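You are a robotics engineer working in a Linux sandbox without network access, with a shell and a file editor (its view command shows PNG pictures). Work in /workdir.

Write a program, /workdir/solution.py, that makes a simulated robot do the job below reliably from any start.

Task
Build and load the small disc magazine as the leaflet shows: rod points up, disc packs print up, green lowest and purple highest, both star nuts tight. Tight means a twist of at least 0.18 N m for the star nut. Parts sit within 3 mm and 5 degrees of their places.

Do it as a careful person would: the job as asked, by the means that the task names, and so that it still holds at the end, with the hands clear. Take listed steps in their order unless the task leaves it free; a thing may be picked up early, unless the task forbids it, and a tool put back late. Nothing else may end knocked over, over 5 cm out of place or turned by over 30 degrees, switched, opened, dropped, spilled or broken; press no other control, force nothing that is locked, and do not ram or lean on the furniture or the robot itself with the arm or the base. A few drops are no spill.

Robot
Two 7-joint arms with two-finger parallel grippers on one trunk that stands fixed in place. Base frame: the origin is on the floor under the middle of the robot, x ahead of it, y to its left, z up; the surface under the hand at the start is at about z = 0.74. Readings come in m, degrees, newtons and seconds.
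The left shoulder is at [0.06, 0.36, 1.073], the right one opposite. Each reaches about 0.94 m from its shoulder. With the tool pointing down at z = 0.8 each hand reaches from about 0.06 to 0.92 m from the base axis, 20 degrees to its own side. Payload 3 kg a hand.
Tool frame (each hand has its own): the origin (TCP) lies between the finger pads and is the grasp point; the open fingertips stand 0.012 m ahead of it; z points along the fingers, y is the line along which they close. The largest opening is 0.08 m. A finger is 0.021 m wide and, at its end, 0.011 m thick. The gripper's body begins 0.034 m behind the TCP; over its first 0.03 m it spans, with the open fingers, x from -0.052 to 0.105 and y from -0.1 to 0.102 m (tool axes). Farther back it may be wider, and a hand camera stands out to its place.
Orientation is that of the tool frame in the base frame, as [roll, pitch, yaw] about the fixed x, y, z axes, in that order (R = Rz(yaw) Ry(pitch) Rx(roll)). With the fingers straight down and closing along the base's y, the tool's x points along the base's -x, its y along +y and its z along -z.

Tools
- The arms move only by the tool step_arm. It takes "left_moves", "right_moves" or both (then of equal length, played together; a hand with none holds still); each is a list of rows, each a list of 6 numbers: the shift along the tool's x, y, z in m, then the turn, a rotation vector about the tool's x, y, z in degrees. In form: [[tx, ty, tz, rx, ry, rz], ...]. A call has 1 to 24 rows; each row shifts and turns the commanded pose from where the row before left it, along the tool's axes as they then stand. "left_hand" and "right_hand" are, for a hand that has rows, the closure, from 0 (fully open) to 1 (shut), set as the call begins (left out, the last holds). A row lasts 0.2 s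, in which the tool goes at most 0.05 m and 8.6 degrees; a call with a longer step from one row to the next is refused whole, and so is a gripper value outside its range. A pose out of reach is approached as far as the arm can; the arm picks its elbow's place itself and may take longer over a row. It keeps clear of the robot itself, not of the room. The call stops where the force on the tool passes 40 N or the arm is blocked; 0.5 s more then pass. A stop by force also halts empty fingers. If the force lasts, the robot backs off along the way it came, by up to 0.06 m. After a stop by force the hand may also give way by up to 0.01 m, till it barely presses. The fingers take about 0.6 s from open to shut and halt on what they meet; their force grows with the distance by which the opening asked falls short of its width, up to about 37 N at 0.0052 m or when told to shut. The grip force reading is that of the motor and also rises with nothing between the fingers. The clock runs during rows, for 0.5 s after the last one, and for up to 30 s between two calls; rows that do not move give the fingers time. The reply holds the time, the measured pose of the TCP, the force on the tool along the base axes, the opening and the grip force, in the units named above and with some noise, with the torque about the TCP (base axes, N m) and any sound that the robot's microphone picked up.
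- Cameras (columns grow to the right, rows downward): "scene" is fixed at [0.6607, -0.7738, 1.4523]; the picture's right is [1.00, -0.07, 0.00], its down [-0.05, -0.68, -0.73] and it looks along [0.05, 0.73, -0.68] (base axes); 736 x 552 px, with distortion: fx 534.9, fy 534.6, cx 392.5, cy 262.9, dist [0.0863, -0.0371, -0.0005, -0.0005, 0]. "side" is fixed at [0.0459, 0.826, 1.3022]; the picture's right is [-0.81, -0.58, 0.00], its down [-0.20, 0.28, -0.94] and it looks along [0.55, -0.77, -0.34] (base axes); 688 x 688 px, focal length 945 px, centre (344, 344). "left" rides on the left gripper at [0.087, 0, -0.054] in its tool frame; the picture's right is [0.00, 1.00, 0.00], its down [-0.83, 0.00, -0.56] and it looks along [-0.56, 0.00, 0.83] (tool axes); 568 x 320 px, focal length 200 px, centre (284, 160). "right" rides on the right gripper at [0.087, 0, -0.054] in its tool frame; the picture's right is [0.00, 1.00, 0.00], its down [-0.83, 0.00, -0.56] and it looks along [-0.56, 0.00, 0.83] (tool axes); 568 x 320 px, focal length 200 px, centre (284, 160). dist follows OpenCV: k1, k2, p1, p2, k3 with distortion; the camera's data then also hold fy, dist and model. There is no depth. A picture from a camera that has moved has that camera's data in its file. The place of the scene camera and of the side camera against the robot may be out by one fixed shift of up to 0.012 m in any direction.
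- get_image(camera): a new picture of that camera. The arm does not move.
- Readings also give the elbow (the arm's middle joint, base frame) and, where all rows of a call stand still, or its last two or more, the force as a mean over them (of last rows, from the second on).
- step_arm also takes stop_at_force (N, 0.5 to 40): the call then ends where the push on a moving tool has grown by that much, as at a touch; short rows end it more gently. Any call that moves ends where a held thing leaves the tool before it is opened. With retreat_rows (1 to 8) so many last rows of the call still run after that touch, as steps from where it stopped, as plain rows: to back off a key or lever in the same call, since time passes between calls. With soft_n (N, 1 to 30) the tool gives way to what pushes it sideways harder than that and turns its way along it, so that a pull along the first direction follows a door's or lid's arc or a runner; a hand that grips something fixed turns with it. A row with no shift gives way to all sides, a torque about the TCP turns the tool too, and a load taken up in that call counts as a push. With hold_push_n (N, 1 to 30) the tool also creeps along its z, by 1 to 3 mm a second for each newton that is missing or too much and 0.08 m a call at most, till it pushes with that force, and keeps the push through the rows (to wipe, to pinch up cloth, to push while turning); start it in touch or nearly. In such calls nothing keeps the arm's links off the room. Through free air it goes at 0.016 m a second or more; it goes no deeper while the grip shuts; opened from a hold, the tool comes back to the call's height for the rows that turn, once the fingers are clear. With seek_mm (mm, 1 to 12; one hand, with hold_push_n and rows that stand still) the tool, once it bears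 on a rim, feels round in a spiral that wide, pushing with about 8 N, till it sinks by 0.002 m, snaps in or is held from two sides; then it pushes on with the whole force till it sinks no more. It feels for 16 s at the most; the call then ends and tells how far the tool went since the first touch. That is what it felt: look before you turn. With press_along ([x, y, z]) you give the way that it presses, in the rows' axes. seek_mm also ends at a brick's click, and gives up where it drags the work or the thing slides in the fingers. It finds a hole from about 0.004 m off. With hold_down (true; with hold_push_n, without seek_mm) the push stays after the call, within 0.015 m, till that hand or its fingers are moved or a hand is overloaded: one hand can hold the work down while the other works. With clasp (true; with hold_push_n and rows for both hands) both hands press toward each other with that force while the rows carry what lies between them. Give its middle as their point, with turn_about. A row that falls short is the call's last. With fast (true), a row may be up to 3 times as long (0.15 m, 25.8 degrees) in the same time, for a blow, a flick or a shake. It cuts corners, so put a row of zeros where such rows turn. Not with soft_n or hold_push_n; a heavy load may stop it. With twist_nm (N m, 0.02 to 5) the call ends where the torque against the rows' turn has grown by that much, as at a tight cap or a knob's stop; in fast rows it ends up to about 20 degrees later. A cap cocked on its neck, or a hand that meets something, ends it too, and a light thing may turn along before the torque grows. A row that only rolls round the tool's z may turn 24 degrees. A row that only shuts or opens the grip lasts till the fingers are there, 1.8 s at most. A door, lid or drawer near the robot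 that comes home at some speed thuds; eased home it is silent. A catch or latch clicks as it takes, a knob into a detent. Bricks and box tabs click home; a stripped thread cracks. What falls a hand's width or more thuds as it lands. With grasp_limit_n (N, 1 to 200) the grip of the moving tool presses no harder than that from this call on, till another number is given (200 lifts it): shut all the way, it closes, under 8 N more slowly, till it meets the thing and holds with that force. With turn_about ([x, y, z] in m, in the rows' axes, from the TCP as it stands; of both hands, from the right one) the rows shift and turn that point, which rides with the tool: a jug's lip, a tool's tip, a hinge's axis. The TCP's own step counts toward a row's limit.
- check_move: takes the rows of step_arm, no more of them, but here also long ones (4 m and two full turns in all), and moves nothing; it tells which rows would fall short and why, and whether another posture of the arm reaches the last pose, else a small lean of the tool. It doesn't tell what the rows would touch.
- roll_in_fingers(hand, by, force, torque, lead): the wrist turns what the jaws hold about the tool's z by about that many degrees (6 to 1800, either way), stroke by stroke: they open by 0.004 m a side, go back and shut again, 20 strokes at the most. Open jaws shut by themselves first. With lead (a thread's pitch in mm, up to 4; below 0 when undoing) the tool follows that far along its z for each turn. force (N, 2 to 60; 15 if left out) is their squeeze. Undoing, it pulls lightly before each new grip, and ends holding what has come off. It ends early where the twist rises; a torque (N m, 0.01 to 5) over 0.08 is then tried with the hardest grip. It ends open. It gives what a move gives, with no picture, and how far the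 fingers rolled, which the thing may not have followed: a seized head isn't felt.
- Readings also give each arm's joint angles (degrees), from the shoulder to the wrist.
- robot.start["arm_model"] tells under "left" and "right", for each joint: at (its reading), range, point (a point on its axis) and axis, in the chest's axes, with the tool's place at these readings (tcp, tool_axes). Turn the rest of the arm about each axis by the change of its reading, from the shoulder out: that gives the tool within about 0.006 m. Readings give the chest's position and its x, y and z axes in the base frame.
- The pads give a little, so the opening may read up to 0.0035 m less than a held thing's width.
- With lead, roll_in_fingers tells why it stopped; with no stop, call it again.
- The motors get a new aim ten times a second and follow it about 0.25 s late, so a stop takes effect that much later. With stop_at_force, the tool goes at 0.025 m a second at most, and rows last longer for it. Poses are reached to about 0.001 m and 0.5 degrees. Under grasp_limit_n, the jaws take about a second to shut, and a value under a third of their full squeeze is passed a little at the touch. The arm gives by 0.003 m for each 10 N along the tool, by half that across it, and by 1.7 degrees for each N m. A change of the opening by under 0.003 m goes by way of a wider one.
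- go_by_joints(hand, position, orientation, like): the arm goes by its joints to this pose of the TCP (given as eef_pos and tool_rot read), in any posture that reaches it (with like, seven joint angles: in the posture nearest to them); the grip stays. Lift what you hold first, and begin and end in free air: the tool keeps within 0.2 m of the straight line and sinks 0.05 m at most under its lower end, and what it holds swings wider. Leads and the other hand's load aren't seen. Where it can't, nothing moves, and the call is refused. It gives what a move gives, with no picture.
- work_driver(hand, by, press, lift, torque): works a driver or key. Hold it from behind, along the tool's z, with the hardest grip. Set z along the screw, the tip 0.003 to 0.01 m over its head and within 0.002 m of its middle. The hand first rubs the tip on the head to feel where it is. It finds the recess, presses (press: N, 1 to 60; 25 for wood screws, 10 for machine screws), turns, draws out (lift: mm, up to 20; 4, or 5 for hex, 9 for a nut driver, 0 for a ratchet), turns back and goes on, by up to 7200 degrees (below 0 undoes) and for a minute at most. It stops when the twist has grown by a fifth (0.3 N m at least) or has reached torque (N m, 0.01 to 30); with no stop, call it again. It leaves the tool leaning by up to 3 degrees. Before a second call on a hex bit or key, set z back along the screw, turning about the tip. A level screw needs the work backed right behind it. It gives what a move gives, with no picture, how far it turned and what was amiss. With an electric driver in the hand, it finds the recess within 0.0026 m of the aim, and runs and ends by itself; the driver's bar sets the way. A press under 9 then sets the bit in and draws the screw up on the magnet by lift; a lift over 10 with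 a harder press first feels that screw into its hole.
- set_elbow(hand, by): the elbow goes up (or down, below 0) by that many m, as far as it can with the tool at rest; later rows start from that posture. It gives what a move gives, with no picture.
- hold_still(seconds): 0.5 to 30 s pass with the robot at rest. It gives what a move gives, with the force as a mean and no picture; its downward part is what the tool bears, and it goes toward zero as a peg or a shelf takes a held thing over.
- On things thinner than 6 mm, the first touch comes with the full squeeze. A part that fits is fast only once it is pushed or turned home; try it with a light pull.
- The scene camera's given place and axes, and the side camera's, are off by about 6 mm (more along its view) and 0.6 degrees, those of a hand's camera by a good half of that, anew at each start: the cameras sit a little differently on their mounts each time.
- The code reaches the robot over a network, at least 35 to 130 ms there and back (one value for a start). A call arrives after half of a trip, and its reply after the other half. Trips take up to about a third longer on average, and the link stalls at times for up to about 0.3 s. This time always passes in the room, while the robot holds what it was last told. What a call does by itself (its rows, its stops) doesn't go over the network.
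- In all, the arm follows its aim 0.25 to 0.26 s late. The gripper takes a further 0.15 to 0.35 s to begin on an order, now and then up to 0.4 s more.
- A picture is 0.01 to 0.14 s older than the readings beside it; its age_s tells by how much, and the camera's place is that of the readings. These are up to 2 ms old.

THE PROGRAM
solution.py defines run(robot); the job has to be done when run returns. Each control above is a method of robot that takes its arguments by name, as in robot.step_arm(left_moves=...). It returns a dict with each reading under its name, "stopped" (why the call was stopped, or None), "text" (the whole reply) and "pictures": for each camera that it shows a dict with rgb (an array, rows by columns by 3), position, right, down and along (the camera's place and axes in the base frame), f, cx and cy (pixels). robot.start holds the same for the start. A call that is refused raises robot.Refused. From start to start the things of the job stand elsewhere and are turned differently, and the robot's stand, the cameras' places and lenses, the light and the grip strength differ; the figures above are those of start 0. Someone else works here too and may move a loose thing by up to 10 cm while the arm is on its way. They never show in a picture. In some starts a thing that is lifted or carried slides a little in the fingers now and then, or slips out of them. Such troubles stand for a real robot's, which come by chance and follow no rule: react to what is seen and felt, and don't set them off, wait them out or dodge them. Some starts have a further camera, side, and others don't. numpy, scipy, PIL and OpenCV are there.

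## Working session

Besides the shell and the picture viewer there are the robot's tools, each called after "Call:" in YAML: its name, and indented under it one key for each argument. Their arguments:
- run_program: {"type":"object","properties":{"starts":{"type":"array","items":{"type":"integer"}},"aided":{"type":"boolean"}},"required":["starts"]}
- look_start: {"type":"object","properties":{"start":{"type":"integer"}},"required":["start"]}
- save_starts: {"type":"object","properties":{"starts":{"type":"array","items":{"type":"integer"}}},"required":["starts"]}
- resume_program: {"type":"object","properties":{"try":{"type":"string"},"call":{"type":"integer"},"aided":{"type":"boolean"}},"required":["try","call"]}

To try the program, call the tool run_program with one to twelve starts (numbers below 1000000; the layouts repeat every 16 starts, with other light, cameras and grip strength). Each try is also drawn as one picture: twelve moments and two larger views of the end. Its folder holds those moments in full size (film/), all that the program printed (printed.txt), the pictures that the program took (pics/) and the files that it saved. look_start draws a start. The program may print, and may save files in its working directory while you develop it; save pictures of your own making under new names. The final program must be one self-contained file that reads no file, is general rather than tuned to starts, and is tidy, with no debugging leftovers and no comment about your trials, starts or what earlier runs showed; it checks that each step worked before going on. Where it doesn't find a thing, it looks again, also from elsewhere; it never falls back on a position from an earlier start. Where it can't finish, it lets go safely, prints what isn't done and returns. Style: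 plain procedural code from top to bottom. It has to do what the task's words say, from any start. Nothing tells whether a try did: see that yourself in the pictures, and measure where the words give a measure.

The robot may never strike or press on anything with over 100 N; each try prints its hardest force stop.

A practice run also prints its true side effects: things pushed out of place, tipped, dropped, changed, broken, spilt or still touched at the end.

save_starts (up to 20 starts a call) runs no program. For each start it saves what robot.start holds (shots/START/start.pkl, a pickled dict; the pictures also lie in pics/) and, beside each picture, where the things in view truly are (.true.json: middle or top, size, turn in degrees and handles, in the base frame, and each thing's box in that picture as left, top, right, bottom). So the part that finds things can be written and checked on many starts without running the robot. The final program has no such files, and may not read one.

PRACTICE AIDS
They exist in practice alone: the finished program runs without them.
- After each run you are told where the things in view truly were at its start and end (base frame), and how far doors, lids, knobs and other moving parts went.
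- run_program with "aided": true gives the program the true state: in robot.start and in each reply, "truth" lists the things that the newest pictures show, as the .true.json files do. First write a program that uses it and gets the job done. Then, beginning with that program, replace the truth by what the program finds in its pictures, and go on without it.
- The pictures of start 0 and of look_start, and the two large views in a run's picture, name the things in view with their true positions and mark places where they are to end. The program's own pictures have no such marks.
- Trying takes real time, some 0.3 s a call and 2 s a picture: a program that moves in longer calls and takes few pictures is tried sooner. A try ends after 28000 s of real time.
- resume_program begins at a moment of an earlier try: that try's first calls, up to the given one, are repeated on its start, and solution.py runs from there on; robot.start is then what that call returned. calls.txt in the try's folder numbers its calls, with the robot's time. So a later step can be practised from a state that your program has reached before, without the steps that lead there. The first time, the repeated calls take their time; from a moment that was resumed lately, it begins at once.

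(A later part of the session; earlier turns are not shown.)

```bash
cd /workdir; cat p1.py p2.py
```

```text
"""Builds and loads the small disc magazine: lift cylinder, lift plate, four guide rods,
the green, red and purple disc packs, the ring plate and two star nuts."""
import functools
import itertools

import cv2
import numpy as np
from numpy.linalg import inv, norm
from scipy.ndimage import map_coordinates
from scipy.spatial.transform import Rotation

# ---------------------------------------------------------------- the robot

HANDS = {"left": 1, "right": -1}
OTHER = {"left": "right", "right": "left"}
UPPER_ARM, LOWER_ARM, ARM, WRIST_OFFSET, HAND_LENGTH = 0.327, 0.393, 0.716, 0.088, 0.207
OPEN = 0.08
STILL = [0.0] * 6
UP = np.array([0, 0, 1.0])
DOWN = np.diag([-1.0, 1, -1, 1])

# ---------------------------------------------------------------- the parts

TABLE = 0.74
ROD_HOLES = [(x, y) for x in (0.018, -0.018) for y in (0.0255, -0.0255)]
POSTS = [(0, -0.052), (0, 0.052)]
ROD_TAPER = (0.096, 0.106), (1, 0.4)
BLOCK_HOLES = {"rod 1": -0.069, "rod 2": -0.023, "rod 3": 0.023, "rod 4": 0.069}
PACKS = ("green", "red", "purple")
LOOSE = ("block", "ring", *PACKS, "plate", "cylinder", "nut 1", "nut 2")
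STEPS = ("cylinder", "plate", "rod", "rod", "rod", "rod", *PACKS, "ring", "nut", "nut")

# How the colour changes across an outline, from outside to inside; ANY takes every change.
LIGHT, DARK, ANY = (0.4, 0.4, 0.4), (-0.4, -0.4, -0.4), (0, 0, 0)
PALE, BLUE, YELLOW, GREEN, RED, PURPLE = (-0.3, 0, 1), (-1, 0, 1), (1, 0, -1), (-1, 1, 0), (1, -1, 0), (0, -1, 1)

# Each part is a list of upright prisms: x, y, half length, half width, corner radius, foot, top, edge colour.
# A prism without height is an outline on a face that looks up; one without a colour is not looked for.
SHAPES = {
    "base": [(0, 0, 0.0497, 0.0897, 0.004, 0.0005, 0.007, DARK), (0, 0, 0.0341, 0.0662, 0.004, 0.0272, 0.0272, LIGHT),
             (0, 0, 0.0341, 0.0662, 0.004, 0.007, 0.0272, None), (0, 0, 0.0133, 0.0133, 0.0133, 0.0265, 0.0265, DARK)]
            + [(x, y, 0.0054, 0.0054, 0.0054, 0.0267, 0.0267, DARK) for x, y in ROD_HOLES]
            + [(x, y, 0.007, 0.007, 0.007, 0.07, 0.105, ANY) for x, y in POSTS]
            + [(x, y, 0.0027, 0.0027, 0.0027, 0.105, 0.1205, ANY) for x, y in POSTS],
    "block": [(0, 0, 0.095, 0.03, 0.004, 0.0274, 0.0274, PALE), (0, 0, 0.095, 0.03, 0.004, 0, 0.0274, None)],
    "rod": [(0, 0, 0.005, 0.005, 0.005, 0, 0.106, ANY)],
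    "cylinder": [(0, 0, 0.0125, 0.0125, 0.0125, 0.001, 0.034, BLUE), (0, 0, 0.0089, 0.0089, 0.0089, 0.0355, 0.0355, YELLOW),
                 (0, 0, 0.004, 0.004, 0.004, 0.037, 0.049, None)],
    "plate": [(0, 0, 0.0245, 0.0245, 0.0245, 0.0128, 0.0128, PALE), (0, 0, 0.0048, 0.0048, 0.0048, 0.0134, 0.0134, DARK),
              (0, 0, 0.0245, 0.0245, 0.0245, 0, 0.0134, None)],
    "green": [(0, 0, 0.0246, 0.0246, 0.0246, 0.0006, 0.0143, GREEN)],
    "red": [(0, 0, 0.0246, 0.0246, 0.0246, 0.0006, 0.0143, RED)],
    "purple": [(0, 0, 0.0246, 0.0246, 0.0246, 0.0006, 0.0143, PURPLE)],
    "ring": [(0, 0, 0.0286, 0.0656, 0.008, 0, 0.0091, DARK)],
    "nut": [(0, 0, 0.0135, 0.0135, 0.0135, 0.0065, 0.0172, RED), (0, 0, 0.0032, 0.0032, 0.0032, 0.0172, 0.0172, DARK),
            (0, 0, 0.0095, 0.0095, 0.0095, 0, 0.0065, None)],
}

# Colours as log(red / green) and log(blue / green), taken against the wood of the table.
HUES = {"wood": (0, 0), "grey": (-0.15, 0.29), "blue": (-0.32, 0.78), "green": (-0.68, -0.04),
        "red": (0.75, 0.24), "purple": (0.16, 0.83), "orange": (0.48, -0.34)}

state = {}


class Mishap(Exception):
    """A step went wrong and is to be begun again."""


class Stuck(Exception):
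    """The job cannot be finished."""


def call(name, **arguments):
    reply = getattr(state["robot"], name)(**arguments)
    if "left_eef_pos" in reply:
        state["reading"] = reply
    return reply


def reading(hand, name):
    return state["reading"][hand + "_" + name]


def kind_of(name):
    return name.split()[0]


# ---------------------------------------------------------------- geometry
# Frames are 4 x 4 matrices, or stacks of them. A part's origin is the middle of its underside.

def unit(vectors):
    return vectors / (norm(vectors, axis=-1, keepdims=True) + 1e-12)


def rotated(vectors):
    """Frames at the origin, turned by rotation vectors in degrees."""
    vectors = np.array(vectors, float)
    frames = np.tile(np.eye(4), vectors.shape[:-1] + (1, 1))
    frames[..., :3, :3] = Rotation.from_rotvec(vectors.reshape(-1, 3), degrees=True).as_matrix().reshape(vectors.shape + (3,))
    return frames


def turn(axis, degrees):
    return rotated(np.multiply.outer(degrees, np.eye(3)["xyz".index(axis)]))


def shifted(frames, by):
    offsets = np.zeros(np.shape(by)[:-1] + (4, 4))
    offsets[..., :3, 3] = by
    return frames + offsets


def upright(x, y, z=0.0, yaw=0.0):
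    return shifted(turn("z", yaw), (x, y, z))


def at_height(frame, z):
    return shifted(frame, (z - frame[2, 3]) * UP)


def heading(frames):
    return np.degrees(np.arctan2(frames[..., 1, 0], frames[..., 0, 0]))


def is_upright(frame):
    return frame[2, 2] > 0.9999


def carried(frames, points):
    return np.asarray(points) @ np.swapaxes(frames[..., :3, :3], -1, -2) + frames[..., None, :3, 3]


def outside(x, y, half_x, half_y, radius):
    """Signed distance from the outline of a rounded rectangle."""
    x, y = np.abs(x) - half_x + radius, np.abs(y) - half_y + radius
    return np.hypot(np.maximum(x, 0), np.maximum(y, 0)) + np.minimum(np.maximum(x, y), 0) - radius


@functools.cache
def rim(half_x, half_y, radius):
    """Points and outward normals along a rounded rectangle."""
    angles = np.linspace(0, 2 * np.pi, int(18 + 1000 * radius), endpoint=False)
    normals = np.c_[np.cos(angles), np.sin(angles)]
    if radius == half_x == half_y:
        return normals * radius, normals
    points, normals = [], []
    for side in (-1, 1):
        points += [(side * half_x, y) for y in np.linspace(-1, 1, int(600 * half_y)) * (half_y - radius)]
        normals += [(side, 0)] * (len(points) - len(normals))
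        points += [(x, side * half_y) for x in np.linspace(-1, 1, int(600 * half_x)) * (half_x - radius)]
        normals += [(0, side)] * (len(points) - len(normals))
    return np.array(points), np.array(normals, float)


@functools.cache
def skin(kind):
    """Points on the sides of a loose part."""
    points = []
    for _, _, half_x, half_y, radius, foot, top, _ in SHAPES[kind]:
        around = rim(half_x, half_y, radius)[0]
        if top > foot:
            points += [(*point, z) for index, z in enumerate(np.linspace(foot, top, int((top - foot) / 0.007) + 2))
                       for point in around[index % 4::4]]
    return np.array(points)


def tool_of(hand):
    angles = Rotation.from_euler("xyz", reading(hand, "tool_rot"), degrees=True)
    return shifted(rotated(angles.as_rotvec(degrees=True)), reading(hand, "eef_pos"))


def shoulder(hand):
    return np.add(state["robot"].start["chest position"], state["robot"].start["arm_model"][hand]["point"][0])


def bearing(hand, places):
    away = np.asarray(places)[..., :2] - shoulder(hand)[:2]
    return np.degrees(np.arctan2(away[..., 1], away[..., 0]))


def as_poses(hand, tools, last_joint=-45):
    """Tool frames as x, y, z, lean about x and y, and yaw on the turn that puts the last joint nearest to that angle."""
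    axis = tools[..., :3, 2]
    lean = unit(np.cross(axis, UP)) * np.degrees(np.arccos(np.clip(-axis[..., 2:], -1, 1)))
    middle = bearing(hand, tools[..., :3, 3]) + HANDS[hand] * last_joint
    yaw = middle + (heading(rotated(-lean) @ tools @ DOWN) - middle + 180) % 360 - 180
    return np.concatenate([tools[..., :3, 3], lean[..., :2], yaw[..., None]], -1)


def as_tools(poses):
    poses = np.asarray(poses, float)
    return shifted(rotated(poses[..., 3:] * (1, 1, 0)) @ turn("z", poses[..., 5]) @ DOWN, poses[..., :3])


def wrist(hand, tools):
    axis = tools[..., :3, 2]
    flange = tools[..., :3, 3] - HAND_LENGTH * axis
    return flange - WRIST_OFFSET * unit(np.cross(axis, np.cross(flange - shoulder(hand), axis)))


def spare_reach(hand, tools):
    return ARM - norm(wrist(hand, tools) - shoulder(hand), axis=-1)


def wrist_bend(hand, tools):
    """The sine of the angle by which the tool points below the forearm, when the elbow is up."""
    away = wrist(hand, tools) - shoulder(hand)
    span = norm(away, axis=-1, keepdims=True)
    dip = np.arccos(np.minimum((LOWER_ARM ** 2 + span ** 2 - UPPER_ARM ** 2) / (2 * LOWER_ARM * span), 1)) + np.radians(12)
    over = np.cos(dip) * unit(np.cross(np.cross(away, UP), away)) + np.sin(dip) * away / span
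    return -np.sum(over * tools[..., :3, 2], -1)


def within_reach(hand, tools, spare):
    """The tool frames, drawn in toward the shoulder where the arm is too short for them."""
    inward = unit((shoulder(hand) - tools[..., :3, 3]) * (1, 1, 0))
    for _ in range(3):
        tools = shifted(tools, inward * np.maximum(spare - spare_reach(hand, tools), 0)[..., None])
    return tools


# ---------------------------------------------------------------- pictures

def finger_corners(width):
    return [np.array([(x, side * (width / 2 + out), z) for x in (-0.0105, 0.0105)
                      for out, z in ((0, 0.012), (0.011, 0.012), (0, -0.034), (0.026, -0.034))]) for side in (-1, 1)]


def lens(view):
    """Place, axes and zoom of a view's camera, corrected by what is known of its mount."""
    mount = state["mounts"].get(view["hand"], np.zeros(7))
    return (view["position"] + view["axes"] @ mount[:3],
            view["axes"] @ Rotation.from_rotvec(mount[3:6]).as_matrix(), 1 + mount[6])


def project(view, points):
    eye, axes, zoom = lens(view)
    local = (points - eye) @ axes
    flat = local[..., :2] / np.maximum(local[..., 2:], 1e-3)
    square = np.minimum(np.sum(flat ** 2, -1, keepdims=True), 1)
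    return view["centre"] + zoom * view["focal"] * flat * (1 + view["dist"][0] * square + view["dist"][1] * square ** 2)


def sample(image, pixels, method=cv2.INTER_LINEAR):
    return cv2.remap(image, np.float32(np.clip(pixels, -9, 9999)), None, method)


def paint(mask, view, points, margin):
    """Clears the part of a picture's mask that the hull of the points covers, with a margin in pixels."""
    hull = cv2.convexHull(np.int32(np.clip(project(view, points), -9999, 9999) + 0.5))
    cv2.fillPoly(mask, [hull], 0)
    cv2.polylines(mask, [hull], True, 0, 2 * margin)


def as_view(hand, picture):
    rgb = np.float32(picture["rgb"])
    logs = np.log(rgb + 8)
    hue = (logs[..., [0, 2]] - logs[..., 1:2]).reshape(-1, 2)
    warm = (np.abs(hue[:, 0] - 0.18) < 0.17) & (np.abs(hue[:, 1] + 0.36) < 0.2)
    view = {"hand": hand, "maps": {}, "rgb": cv2.GaussianBlur(rgb, (0, 0), 0.7), "position": np.array(picture["position"]),
            "axes": Rotation.from_matrix(np.c_[picture["right"], picture["down"], picture["along"]]).as_matrix(),
            "focal": np.array([picture["f"], picture.get("fy", picture["f"])]), "dist": picture.get("dist", (0, 0)),
            "centre": np.array([picture["cx"], picture["cy"]]) - 0.5, "clear": np.zeros(rgb.shape[:2], np.float32),
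            "wood": np.median(logs.reshape(-1, 3)[warm] if warm.any() else logs.reshape(-1, 3), axis=0)}
    view["clear"][2:-20, 2:-2] = 1
    for corners in finger_corners(reading(hand, "width")):
        paint(view["clear"], view, carried(tool_of(hand), corners), 3 if hand in state["mounts"] else 15)
    return view


def look(hand):
    return as_view(hand, call("get_image", camera=hand)["pictures"][hand])


def colour_masks(view, rgb):
    """One mask for each colour, from pixels of that view."""
    logs = np.log(rgb + 8) - view["wood"]
    hue = logs[..., [0, 2]] - logs[..., 1:2]
    nearest = np.argmin([np.sum((hue - colour) ** 2, -1) for colour in HUES.values()], axis=0)
    black = (logs.mean(-1) < -0.75) & (nearest < 2)
    return dict({name: ~black & (nearest == index) for index, name in enumerate(HUES)}, black=black)


# ---------------------------------------------------------------- finding upright parts roughly, by colour and size

CELL = 0.003
MAP_X, MAP_Y = np.meshgrid(np.arange(0.42, 1.12, CELL), np.arange(-0.78, 0.78, CELL), indexing="ij")

# For each part: its colour, the height at which that is mapped, the turns to try and the least score.
SEARCH = {"base": ("black", 0.007, range(-90, 90, 6), 0.45), "block": ("grey", 0.02, range(0, 180, 6), 0.5),
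          "ring": ("black", 0.007, range(0, 180, 6), 0.5), "plate": ("grey", 0.011, [0], 0.55),
          "cylinder": ("blue", 0.02, [0], 0.2), "nut": ("orange", 0.013, [0], 0.35),
          **{colour: (colour, 0.011, [0], 0.35) for colour in PACKS}}


def colour_maps(view, height):
    """The view as seen from straight above at that height over the table, as one mask for each colour."""
    pixels = project(view, np.dstack([MAP_X, MAP_Y, np.full_like(MAP_X, TABLE + height)]))
    clear = sample(view["clear"], pixels) > 0.5
    return {name: np.float32(clear & mask) for name, mask in colour_masks(view, sample(view["rgb"], pixels)).items()}


def stencils(kind, yaw):
    """Weights that score a part's colour against its surroundings, and the band around the part."""
    size = SHAPES[kind][0][2:5]
    cells = int((np.hypot(*size[:2]) + 0.016) / CELL)
    across, along = np.mgrid[-cells:cells + 1, -cells:cells + 1] * CELL
    x, y = np.moveaxis(np.dstack([across, along]) @ turn("z", yaw)[:2, :2], -1, 0)
    edge = outside(x, y, *size)
    body, band = edge < -0.001, (edge > 0.004) & (edge < 0.016)
    core = {"base": outside(x, y, 0.0343, 0.0663, 0), "ring": np.hypot(x, y) - 0.021}.get(kind)
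    if core is None:
        weights = body / body.sum() - band / band.sum()
    else:
        body, hole = body & (core > 0.002), core < -0.005
        weights = body / body.sum() - 0.6 * band / band.sum() - 0.6 * hole / hole.sum()
    return np.float32(weights), np.float32(band / band.sum())


def candidates(kind, view):
    """The likeliest places of a part on the table in one view, as (score, frame)."""
    colour, height, yaws, least = SEARCH[kind]
    if height not in view["maps"]:
        view["maps"][height] = colour_maps(view, height)
    maps = view["maps"][height]
    scores = np.array([cv2.filter2D(maps[colour], -1, stencils(kind, yaw)[0], borderType=cv2.BORDER_CONSTANT) for yaw in yaws])
    best, found = scores.max(0), []
    for _ in range(8):
        cell = np.unravel_index(best.argmax(), best.shape)
        if best[cell] < least:
            break
        yaw = yaws[scores[:, cell[0], cell[1]].argmax()]
        band = stencils(kind, yaw)[1]
        wood = np.sum(band * cv2.getRectSubPix(maps["wood"], band.shape, (float(cell[1]), float(cell[0]))))
        if wood > 0.2:
            found.append((best[cell] + 0.2 * wood, upright(MAP_X[cell], MAP_Y[cell], TABLE, yaw)))
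        best[np.hypot(MAP_X - MAP_X[cell], MAP_Y - MAP_Y[cell]) < 1.7 * max(SHAPES[kind][0][2:4])] = 0
    return found


# ---------------------------------------------------------------- the room that known things take up

def obstacles(without=()):
    """Rows of x, y, cosine and sine of the turn, half length, half width, corner radius and top for all known things."""
    rows = []
    for name, frame in state["things"].items():
        if name not in without and is_upright(frame):
            rows += [[*carried(frame, [(x, y, 0)])[0, :2], *frame[:2, 0], *np.add(size, 0.0004), frame[2, 3] + top + 0.0007]
                     for x, y, *size, _, top, _ in SHAPES[kind_of(name)]]
        elif name not in without:
            rows += [[x, y, 1, 0, 0.004, 0.004, 0.004, z + 0.003] for x, y, z in carried(frame, skin(kind_of(name)))]
    return np.array(rows)


def offsets(points, prisms):
    """How far each point (columns) is beside each prism (rows), and how far above its top."""
    x, y, cos, sin, half_x, half_y, radius, top = prisms.T[:, :, None]
    x, y = points[:, 0] - x, points[:, 1] - y
    return outside(cos * x + sin * y, cos * y - sin * x, half_x, half_y, radius), points[:, 2] - top


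def distances(points, prisms):
    side, above = offsets(points, prisms)
    return np.where((side > 0) & (above > 0), np.hypot(side, above), np.maximum(side, above))


def stands_on_table(frame):
    return is_upright(frame) and frame[2, 3] < TABLE + 0.001


# ---------------------------------------------------------------- fitting a part's outline to pictures

FREE = np.diag([0.005] * 3 + [0.1] * 3)


def outline(prisms, eye):
    """Rows of point, outward normal, tangent and edge colour for a part seen from eye, in the part's frame."""
    rows = []
    for x, y, half_x, half_y, radius, foot, top, colour in prisms:
        points, normals = rim(half_x, half_y, radius)
        points = points + (x, y)
        facing = np.sum(normals * (eye[:2] - points), axis=1) > 0
        for height, side, seen in ((foot, -1, eye[2] < foot < top), (top, 1, eye[2] > top)):
            rows += [[*point, height, *normal * seen, side * (not seen), -normal[1], normal[0], 0, *colour]
                     for point, normal in zip(points[facing != seen], normals[facing != seen]) if foot < top or eye[2] > top]
        sight = eye[:2] - (x, y)
        if half_x == radius and top - foot > 0.011 and np.hypot(*sight) > 2 * radius:
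            for side in (-1, 1):
                angle = np.arctan2(sight[1], sight[0]) + side * np.arccos(radius / np.hypot(*sight))
                rows += [[x + radius * np.cos(angle), y + radius * np.sin(angle), height, np.cos(angle), np.sin(angle), 0, 0, 0, 1, *colour]
                         for height in np.arange(foot + 0.002, top - 0.001, 0.003)]
    return np.array(rows).reshape(-1, 12)


def seen_outline(name, frame, view):
    """The rows of a part's outline that a view shows. Off the bare table its edges may have any colour, and may be hidden."""
    eye, prisms = lens(view)[0], SHAPES[kind_of(name)]
    local_eye = carried(inv(frame), [eye])[0]
    if stands_on_table(frame):
        rows = outline([prism for prism in prisms if prism[-1]], local_eye)
    else:
        rows = outline([(*prism[:-1], ANY) for prism in prisms], local_eye)
        ahead = rows[:, :3] + np.multiply.outer((0.002, 0.005, 0.01, 0.02, 0.035), unit(local_eye - rows[:, :3]))
        ahead = ahead.reshape(-1, 3)
        hidden = distances(carried(frame, ahead), obstacles([name])).min(0) < -0.001
        for _, _, half_x, half_y, radius, foot, top, _ in prisms:
            hidden |= (outside(*ahead.T[:2], half_x, half_y, radius) < -0.001) & (ahead[:, 2] > foot) & (ahead[:, 2] < top)
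        rows = rows[~hidden.reshape(5, -1).any(0)]
    if kind_of(name) == "rod":
        rows[:, :2] *= np.interp(rows[:, 2:3], *ROD_TAPER)
    return rows[sample(view["clear"], project(view, carried(frame, rows[None, :, :3])))[0] > 0.5] if len(rows) else rows


def edge_profiles(name, frame, view, span):
    """Outline points, their pixels, the ways across the outline, and the edge strength up to span pixels from it.
    The gleam along the middle of a rod does not count as an edge."""
    rows = seen_outline(name, frame, view)
    if len(rows) < 8:
        return None
    pixels = project(view, carried(frame, rows[:, :3]))
    outward, along = (project(view, carried(frame, rows[:, :3] + 1e-4 * rows[:, k:k + 3])) - pixels for k in (3, 6))
    across = unit(along[:, ::-1] * (-1, 1))
    across *= np.sign(np.sum(across * outward, axis=1, keepdims=True))
    steps = np.arange(-4 * span - 2, 4 * span + 3) / 4
    colours = sample(view["rgb"], pixels[:, None] + across[:, None] * steps[:, None], cv2.INTER_CUBIC)
    colours *= 100 / np.exp(view["wood"].mean())
    inner, outer = colours[:, :-4], colours[:, 4:]
    if kind_of(name) == "rod":
        inner = inner * np.minimum(np.maximum(outer.mean(-1), 60) / (inner.mean(-1) + 1e-6), 1)[..., None]
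    change = inner - outer
    any_change = 1.4 * norm(change - 0.88 * change.mean(-1, keepdims=True), axis=-1)
    strength = np.where(rows[:, 9:].any(1)[:, None], np.sum(change * rows[:, None, 9:], -1), any_change)
    return rows[:, :3], pixels, across, strength


def matches(name, frame, view, span):
    """The edges found near the outline: view, part points, pixels, ways across and the share of points that lie on one."""
    profiles = edge_profiles(name, frame, view, span)
    if profiles is None:
        return view, np.zeros((0, 3)), np.zeros((0, 2)), np.zeros((0, 2)), 0.0
    points, pixels, across, strength = profiles
    peak = np.clip(strength.argmax(1), 1, strength.shape[1] - 2)
    before, top, after = (strength[np.arange(len(peak)), peak + k] for k in (-1, 0, 1))
    offset = (peak + 0.5 * (before - after) / np.minimum(before - 2 * top + after, -1e-6)) / 4 - span
    good = (top > 2.5) & (top >= before) & (top >= after)
    return view, points[good], (pixels + across * offset[:, None])[good], across[good], np.mean(good & (np.abs(offset) < 1.2))


def level_evidence(name, frame, view):
    """How strong the edges are at those parts of the outline that tell a part's height."""
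    profiles = edge_profiles(name, frame, view, 1)
    if profiles is None:
        return 0.0
    points, _, across, strength = profiles
    weights = np.sum(unit(project(view, carried(shifted(frame, -0.001 * UP), points)) - profiles[1]) * across, 1) ** 2
    return weights @ np.sqrt(np.clip(strength.max(1), 0, 20)) / max(weights.sum(), 1)


def slopes(view, points, across, pivot):
    """How far edge points move across the outline, in pixels, for each shift and turn about the pivot."""
    pixels = project(view, points)
    shift = np.stack([np.sum((project(view, points + 1e-5 * axis) - pixels) * across, 1) / 1e-5 for axis in np.eye(3)], axis=1)
    return np.c_[shift, np.cross(points - pivot, shift)]


def displaced(frames, twists):
    """Frames shifted, and turned about their origins, by twists in metres and radians."""
    moved = rotated(np.degrees(twists[..., 3:])) @ shifted(frames, -frames[..., :3, 3])
    return shifted(moved, frames[..., :3, 3] + twists[..., :3])


def adjust(frame, sights, freedom, hands=()):
    """Moves the frame along the twists in freedom, and the camera mounts of the given hands, onto the matched edges."""
    spread = np.array([0.005] * 3 + [0.008] * 3 + [0.003])
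    for _ in range(5):
        design, misses = [], []
        for view, points, found, across, _ in sights:
            points = carried(frame, points)
            pixels = project(view, points)
            eye, axes, _ = lens(view)
            seen = slopes(view, points, across, eye)
            mount = np.c_[-seen[:, :3] @ axes, -seen[:, 3:] @ axes, np.sum((pixels - view["centre"]) * across, 1)] * spread
            design.append(np.hstack([slopes(view, points, across, frame[:3, 3]) @ freedom.T]
                                    + [mount * (view["hand"] == hand) for hand in hands]))
            misses.append(np.sum((found - pixels) * across, 1))
        design, misses = np.vstack(design), np.concatenate(misses)
        if not len(misses):
            break
        weighted = design.T / (0.25 + misses ** 2 * min(1, 0.25 / np.median(misses ** 2 + 1e-6)))
        so_far = np.concatenate([np.zeros(len(freedom))] + [state["mounts"][hand] / spread for hand in hands])
        step = np.linalg.solve(weighted @ design + np.eye(len(so_far)), weighted @ misses - so_far)
        frame = displaced(frame, step[:len(freedom)] @ freedom)
        for hand, change in zip(hands, step[len(freedom):].reshape(-1, 7)):
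            state["mounts"][hand] += change * spread
    return frame


def is_round(name):
    return kind_of(name) not in ("base", "block", "ring")


def level_freedom(name, frame):
    """The ways in which a part can move without changing its height or tilt, as twists of a likely size."""
    return np.diag([0.01, 0.01, 0, 0, 0, 0.0 if is_round(name) and is_upright(frame) else 0.1])[[0, 1, 5]]


def fit(name, frame, view, search=0.6):
    """The frame near the given one at which the part's outline lies on edges, and the share of it that does."""
    span, freedom = 14, level_freedom(name, frame)
    profiles = edge_profiles(name, frame, view, span)
    if profiles is None:
        return frame, 0.0
    points, _, across, strength = profiles
    strength = np.sqrt(np.clip(cv2.blur(np.float32(strength), (5, 1)), 0, 30))
    strength[:, [0, -1]] = 0
    steps = np.linspace(-search, search, 25)
    trials = np.stack(np.meshgrid(steps, steps, steps[::3] * freedom[2].any()), -1).reshape(-1, 3) @ freedom
    moves = np.clip(trials @ slopes(view, carried(frame, points), across, frame[:3, 3]).T, -span, span)
    frame = displaced(frame, trials[strength[np.arange(len(points)), np.int32(4 * (moves + span) + 0.5)].sum(1).argmax()])
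    frame = fit_all(name, frame, [view], freedom)
    return frame, support_of(name, frame, [view])


def fit_all(name, frame, views, freedom):
    """The frame moved, along the twists in freedom, onto the edges close by in all the views."""
    for span in (3, 2, 2):
        frame = adjust(frame, [matches(name, frame, view, span) for view in views], freedom)
    return frame


def support_of(name, frame, views):
    return np.mean([matches(name, frame, view, 2)[-1] for view in views])
```

```bash
cd /workdir; cat p3.py
```

```text
# ---------------------------------------------------------------- the room that a hand takes up

GAP = 0.004


def ball_box(low, high, radius):
    """Balls (x, y, z, radius) that line the inside of a box."""
    ranges = [np.linspace(a + radius, b - radius, int((b - a - 2 * radius) / (1.4 * radius)) + 2) for a, b in zip(low, high)]
    grid = np.stack(np.meshgrid(*ranges), -1).reshape(-1, 3)
    grid = grid[((grid == grid.min(0)) | (grid == grid.max(0))).any(1)]
    return np.c_[grid, np.full(len(grid), radius)]


BODY = np.vstack([ball_box((-0.031, -0.1, -0.075), (0.031, 0.102, -0.034), 0.007),
                  ball_box((-0.052, -0.016, -0.09), (-0.03, 0.016, -0.045), 0.006),
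                  ball_box((0.075, -0.0135, -0.085), (0.11, 0.0135, -0.048), 0.006),
                  np.linspace((0.03, 0, -0.095, 0.007), (0.085, 0, -0.064, 0.007), 8),
                  [(0, side * 0.054, -0.08, 0.0555) for side in (-1, 1)], [(0, side * 0.04, -0.148, 0.04) for side in (-1, 1)],
                  [(0, 0, -0.078, 0.042), (0, 0, -0.112, 0.061)], np.linspace((0, 0, -0.15, 0.048), (0, 0, -0.24, 0.055), 4)])
FINGER = np.array([(x, out, z, 0.003) for x in np.linspace(-0.0075, 0.0075, 4) for z in np.linspace(0.009, -0.034, 9)
                   for out in (0.003, 0.009 + 0.33 * (0.009 - z))])

# Balls of wrist and forearm: how far inward along the sixth joint's axis, how far back along the forearm, and radius.
FOREARM = np.array([(-0.005, 0, 0.058), (0.04, 0, 0.058), (0.08, 0, 0.058),
                    (0.075, 0.06, 0.04), (0.075, 0.12, 0.04), (0.06, 0.18, 0.04), (0.01, 0.24, 0.06)])


def arm_balls(hand, tools, width, chosen=slice(None)):
    """Balls that fill the fingers and the hand (or the chosen ones of them), then the wrist and the forearm."""
    finger = FINGER + (0, width / 2, 0, 0)
    balls = np.vstack([finger, finger * (1, -1, 1, 1), BODY])[chosen]
    joint, axis = wrist(hand, tools), tools[..., :3, 2]
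    forearm = unit(unit(joint - shoulder(hand)) - 0.27 * UP)
    inward = HANDS[hand] * unit(np.cross(axis, forearm))
    link = (joint + tools[..., :3, 3] - HAND_LENGTH * axis) / 2
    arm = np.stack([link] + [joint + out * inward - back * forearm for out, back, _ in FOREARM], -2)
    centres = np.concatenate([carried(tools, balls[:, :3]), arm], -2)
    radii = np.r_[balls[:, 3], 0.055, FOREARM[:, 2]]
    return np.concatenate([centres, np.broadcast_to(radii[:, None], centres.shape[:-1] + (1,))], -1)


def as_balls(points, radius):
    return np.concatenate([points, np.full_like(points[..., :1], radius)], -1)


def leaflet_gap(balls):
    x, y, z, radius = balls.T
    return 0.85 * (np.interp(y, MAP_Y[0], state["far edge"]) - x) + 0.5 * (z - TABLE) - radius - 0.005


def gaps_of(balls, prisms):
    """The distance of each ball from the things on the table and from the leaflet, up to 2 cm."""
    gaps = np.minimum(leaflet_gap(balls), 0.02)
    low = balls[:, 2] - balls[:, 3] < prisms[:, -1].max() + 0.02
    gaps[low] = np.minimum(gaps[low], distances(balls[low], prisms).min(0) - balls[low, 3])
    return gaps


def room(hand, tool, width, prisms):
    """The least distance of the arm from the things on the table and from the leaflet, and of the hand's body from the table."""
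    balls = arm_balls(hand, tool, width)
    return min(gaps_of(balls, prisms).min(), (balls[:, 2] - balls[:, 3])[2 * len(FINGER):].min() - TABLE - 0.004)


def lifts_needed(balls, prisms, margin=0.012):
    """How far each ball has to rise to pass over the things, the leaflet and the table."""
    lifts = np.maximum(2 * (margin - leaflet_gap(balls)), TABLE + 0.03 - balls[:, 2] + balls[:, 3]).clip(0)
    low = balls[:, 2] - balls[:, 3] < prisms[:, -1].max() + margin
    side, above = offsets(balls[low], prisms)
    over = np.maximum((balls[low, 3] + margin) ** 2 - np.maximum(side, 0) ** 2, 0)
    lifts[low] = np.maximum(lifts[low], ((np.sqrt(over) - above) * (over > 0)).max(0))
    return lifts


def handiness(spots, prisms):
    """How good places on the table are to take a part from: roomy, within reach, off the edge and not behind tall things."""
    spots = spots * (1, 1, 0) + TABLE * UP
    scores = []
    for hand in HANDS:
        inward = (shoulder(hand) - spots) * (1, 1, 0)
        too_far = np.maximum(norm(inward, axis=1, keepdims=True) - 0.74, 0)
        headroom = distances(spots + 0.6 * too_far * unit(inward), prisms[prisms[:, -1] > 0.8]).min(0)
        scores.append(np.minimum(headroom, 0.15) / 2 - too_far[:, 0])
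    return (np.max(scores, axis=0) + np.minimum(distances(spots, prisms).min(0), 0.08)
            - np.abs(spots[:, 1]) / 10 - 2 * np.maximum(0.61 - spots[:, 0], 0))


# ---------------------------------------------------------------- moving

TRAVEL_HEIGHT = 0.93
SLIDE = 0.009


def pose_of(hand):
    return as_poses(hand, tool_of(hand), reading(hand, "joint angles")[6])


def check_hold():
    held = state["held"]
    if held and reading(held["hand"], "width") < held["width"] - 0.003:
        state["missing"][held["name"]] = tool_of(held["hand"]) @ held["frame"]
        state["held"] = None
        raise Mishap("The %s slipped out of the fingers." % held["name"])


def spaced(way, step, angle):
    """The way of poses in even steps of at most that length and angle."""
    change = np.diff(way, axis=0)
    effort = np.maximum(norm(change[:, :3], axis=1) / step, (norm(change[:, 3:5], axis=1) + np.abs(change[:, 5])) / angle)
    effort = np.r_[0, np.cumsum(effort + 1e-9)]
    marks = np.linspace(0, effort[-1], int(effort[-1]) + 2)
    return np.column_stack([np.interp(marks, effort, column) for column in way.T])


def line(hand, goal, bends=(None, None)):
    """Poses along a line from the tool to the goal, bent inward where that would be out of reach.
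    The bends are level vectors that draw it aside from its two ends, as in a Bezier curve."""
    way, along = np.linspace(pose_of(hand), as_poses(hand, goal), 60), np.linspace(0, 1, 60)
    for bend, near, chord in zip(bends, (1 - along, along), way[[-1, 0], :2] - way[[0, -1], :2]):
        if bend:
            way[:, :2] += np.outer(near ** 2 * (1 - near), 3 * np.array(bend) - chord)
    spare = min(0.02, *spare_reach(hand, as_tools(way[[0, -1]]))) - 0.002
    way[1:-1, :3] = within_reach(hand, as_tools(way[1:-1]), spare)[:, :3, 3]
    return way


def as_rows(way):
    tools = as_tools(way)
    steps = inv(tools[:-1]) @ tools[1:]
    return np.c_[steps[:, :3, 3], Rotation.from_matrix(steps[:, :3, :3]).as_rotvec(degrees=True)].tolist()


def reachable(legs):
    """Whether the arms can make up to four moves in turn, each given as (hand, tool frame)."""
    poses, rows = {hand: pose_of(hand) for hand in HANDS}, {hand: [] for hand in HANDS}
    for hand, goal in legs:
        way = np.linspace(poses[hand], as_poses(hand, goal), 7)
        poses[hand] = way[-1]
        rows[hand] += as_rows(way)
        rows[OTHER[hand]] += [STILL] * 6
    text = call("check_move", left_moves=rows["left"], right_moves=rows["right"])["text"]
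    print("DBG check", legs[0][1][:3, 3].round(2), text[:200])
    return "fall short" not in text


def follow(hand, way, step, rest=2, **options):
    """Moves the tool along a way of poses. True if it touched something while feeling for it."""
    rows = as_rows(spaced(way, step, min(8, 300 * step))) + [STILL] * rest
    for first in range(0, len(rows), 24):
        stopped = call("step_arm", **{hand + "_moves": rows[first:first + 24]}, **options)["stopped"]
        check_hold()
        if stopped and "stop_at_force" not in options:
            raise Mishap("The %s arm was stopped: %s" % (hand, stopped))
        if stopped:
            return True
    return False


def move(hand, goal, step=0.04, rest=2, **options):
    return follow(hand, line(hand, goal), step, rest, **options)


def feel_to(hand, goal, force, step=0.005):
    """Moves the tool gently to the goal, or till it touches something. True if it touched."""
    return move(hand, goal, step, 0, stop_at_force=force)


def settle(hand, tool, point=(0, 0, 0), tolerance=0.0003):
    """Works off the error that a move leaves, so that a point riding with the tool is where that frame would put it."""
    for gain in (1, 0.7, 0.7, 0.7, 0.7):
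        now = pose_of(hand)
        error = as_poses(hand, tool) - now
        if np.abs(error[3:]).max() < 0.45:
            error = np.r_[(carried(tool, [point]) - carried(tool_of(hand), [point]))[0], 0, 0, 0]
            if np.hypot(*error[:2]) < tolerance and abs(error[2]) < 0.0008:
                return
        if norm(error[:3]) > 0.015:
            raise Mishap("The %s arm fell short of its aim." % hand)
        if follow(hand, np.array([now, now + gain * error]), 0.04, stop_at_force=8):
            return


def set_jaws(hand, width):
    call("step_arm", **{hand + "_moves": [STILL], hand + "_hand": float(np.clip(1 - width / OPEN, 0, 1))})


def rise(hand, z=TRAVEL_HEIGHT):
    """Lifts the tool straight up, slowly at first."""
    if tool_of(hand)[2, 3] < z - 0.02:
        move(hand, shifted(tool_of(hand), 0.02 * UP), 0.007, 0)
        move(hand, within_reach(hand, at_height(tool_of(hand), z), 0), 0.025, 1)


def twisted(hand):
    """Whether the arm has wound itself into a posture in which its joints have little travel left."""
    first, _, third, _, fifth, sixth, _ = reading(hand, "joint angles")
    return max(abs(first), abs(third), abs(fifth)) > 85 or sixth < 0


def park(hand):
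    """Takes the hand to its own side, high over the table, and the arm back to its first posture."""
    goal = upright(0.6, 0.52 * HANDS[hand], 1.05) @ DOWN
    if norm((tool_of(hand) - goal)[:3, 3]) > 0.03:
        rise(hand)
        move(hand, goal, rest=0)
    if norm((tool_of(hand) - goal)[:3, 3]) > 0.03 or twisted(hand):
        print("DBG untwist", hand, reading(hand, "eef_pos"), reading(hand, "joint angles"))
        try:
            call("go_by_joints", hand=hand, position=goal[:3, 3].tolist(), orientation=[180, 0, 180],
                 like=state["robot"].start[hand + "_joint angles"])
            print("DBG untwisted", reading(hand, "eef_pos"), reading(hand, "joint angles"), state["reading"]["stopped"])
        except state["robot"].Refused as refusal:
            print("The %s arm keeps its posture." % hand, refusal)


def make_way(hand, goal):
    """Parks the other hand if it is near the goal of this one, or near the middle."""
    other = OTHER[hand]
    if HANDS[other] * (tool_of(other) - goal)[1, 3] < 0.45 or HANDS[other] * tool_of(other)[1, 3] < 0.25:
        park(other)


def look_from(hand, goal):
    """Goes over everything on the table to a pose high above it, opens the fingers and takes a picture."""
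    rise(hand, min(goal[2, 3], TRAVEL_HEIGHT))
    if twisted(hand):
        park(hand)
    make_way(hand, goal)
    move(hand, within_reach(hand, goal, 0.005), **{hand + "_hand": 0.0})
    return look(hand)


def check_slide():
    """Looks whether the held part has slid down in the fingers, and notes how it is held now."""
    held = state["held"]
    tool, view = tool_of(held["hand"]), look(held["hand"])
    frames = shifted(tool @ held["frame"], np.outer(np.arange(0.001, -0.022, -0.001), UP))
    evidence = np.array([level_evidence(held["name"], frame, view) for frame in frames])
    print("DBG slide", held["name"], evidence.argmax() - 1, evidence.max().round(2), evidence[:3].max().round(2))
    if evidence.max() > max(1.8, 1.4 * evidence[:3].max()):
        held["frame"] = squared(inv(tool) @ frames[evidence.argmax()])


def low_way(way, prisms):
    """A way for the held part, raised no higher than it takes to clear everything, and the harm of a fall along it."""
    held, way = state["held"], spaced(way, 0.008, 3)
    points = carried(as_tools(way) @ held["frame"], skin(kind_of(held["name"]))) - SLIDE * UP
    balls = np.concatenate([arm_balls(held["hand"], as_tools(way), held["width"]), as_balls(points, 0)], 1)
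    heights = way[:, 2] + lifts_needed(np.vstack(balls), prisms).reshape(len(way), -1).max(1)
    heights = cv2.dilate(heights[None], np.ones((1, 5), np.uint8))[0]
    heights = np.minimum(np.maximum.accumulate(heights), np.maximum.accumulate(heights[::-1])[::-1])
    falls = points[..., 2].min(1) + heights - way[:, 2] - TABLE
    way[:, 2] = heights
    return way, falls.mean() + 0.5 * falls.max() - 0.6 * handiness(points.mean(1), prisms).mean() + 0.0008 * len(way)


def clear_way(goal):
    """Poses that take the held part to the goal of the tool or over it: low, and over ground where it could be picked up again."""
    hand, prisms = state["held"]["hand"], obstacles()
    bends = itertools.product((None, (-0.1, 0)), (None, (-0.08, 0), (-0.14, 0), (-0.14, 0.06), (-0.14, -0.06)))
    return min((low_way(line(hand, goal, pair), prisms) for pair in bends), key=lambda found: found[1])[0]


def carry(goal):
    """Lifts the held part and carries it over the goal of the tool, watching how it lies in the fingers."""
    hand = state["held"]["hand"]
    rise(hand, clear_way(goal)[0, 2])
    make_way(hand, goal)
    check_slide()
    follow(hand, np.vstack([pose_of(hand), clear_way(goal)]), 0.02)
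    check_slide()


def approach(hand, tool, width, prisms, height):
    """Comes down from above to that height over a tool frame, feeling its way where the hand has little room."""
    lift = height
    while tool[2, 3] + lift < tool_of(hand)[2, 3] - 0.01 and room(hand, shifted(tool, lift * UP), width, prisms) < 0.012:
        lift += 0.01
    move(hand, shifted(tool, lift * UP), 0.02)
    if lift > height:
        settle(hand, shifted(tool, lift * UP), tolerance=0.0008)
        if feel_to(hand, at_height(tool_of(hand), tool[2, 3] + height), 4):
            raise Mishap("The %s hand met something on its way down." % hand)
```

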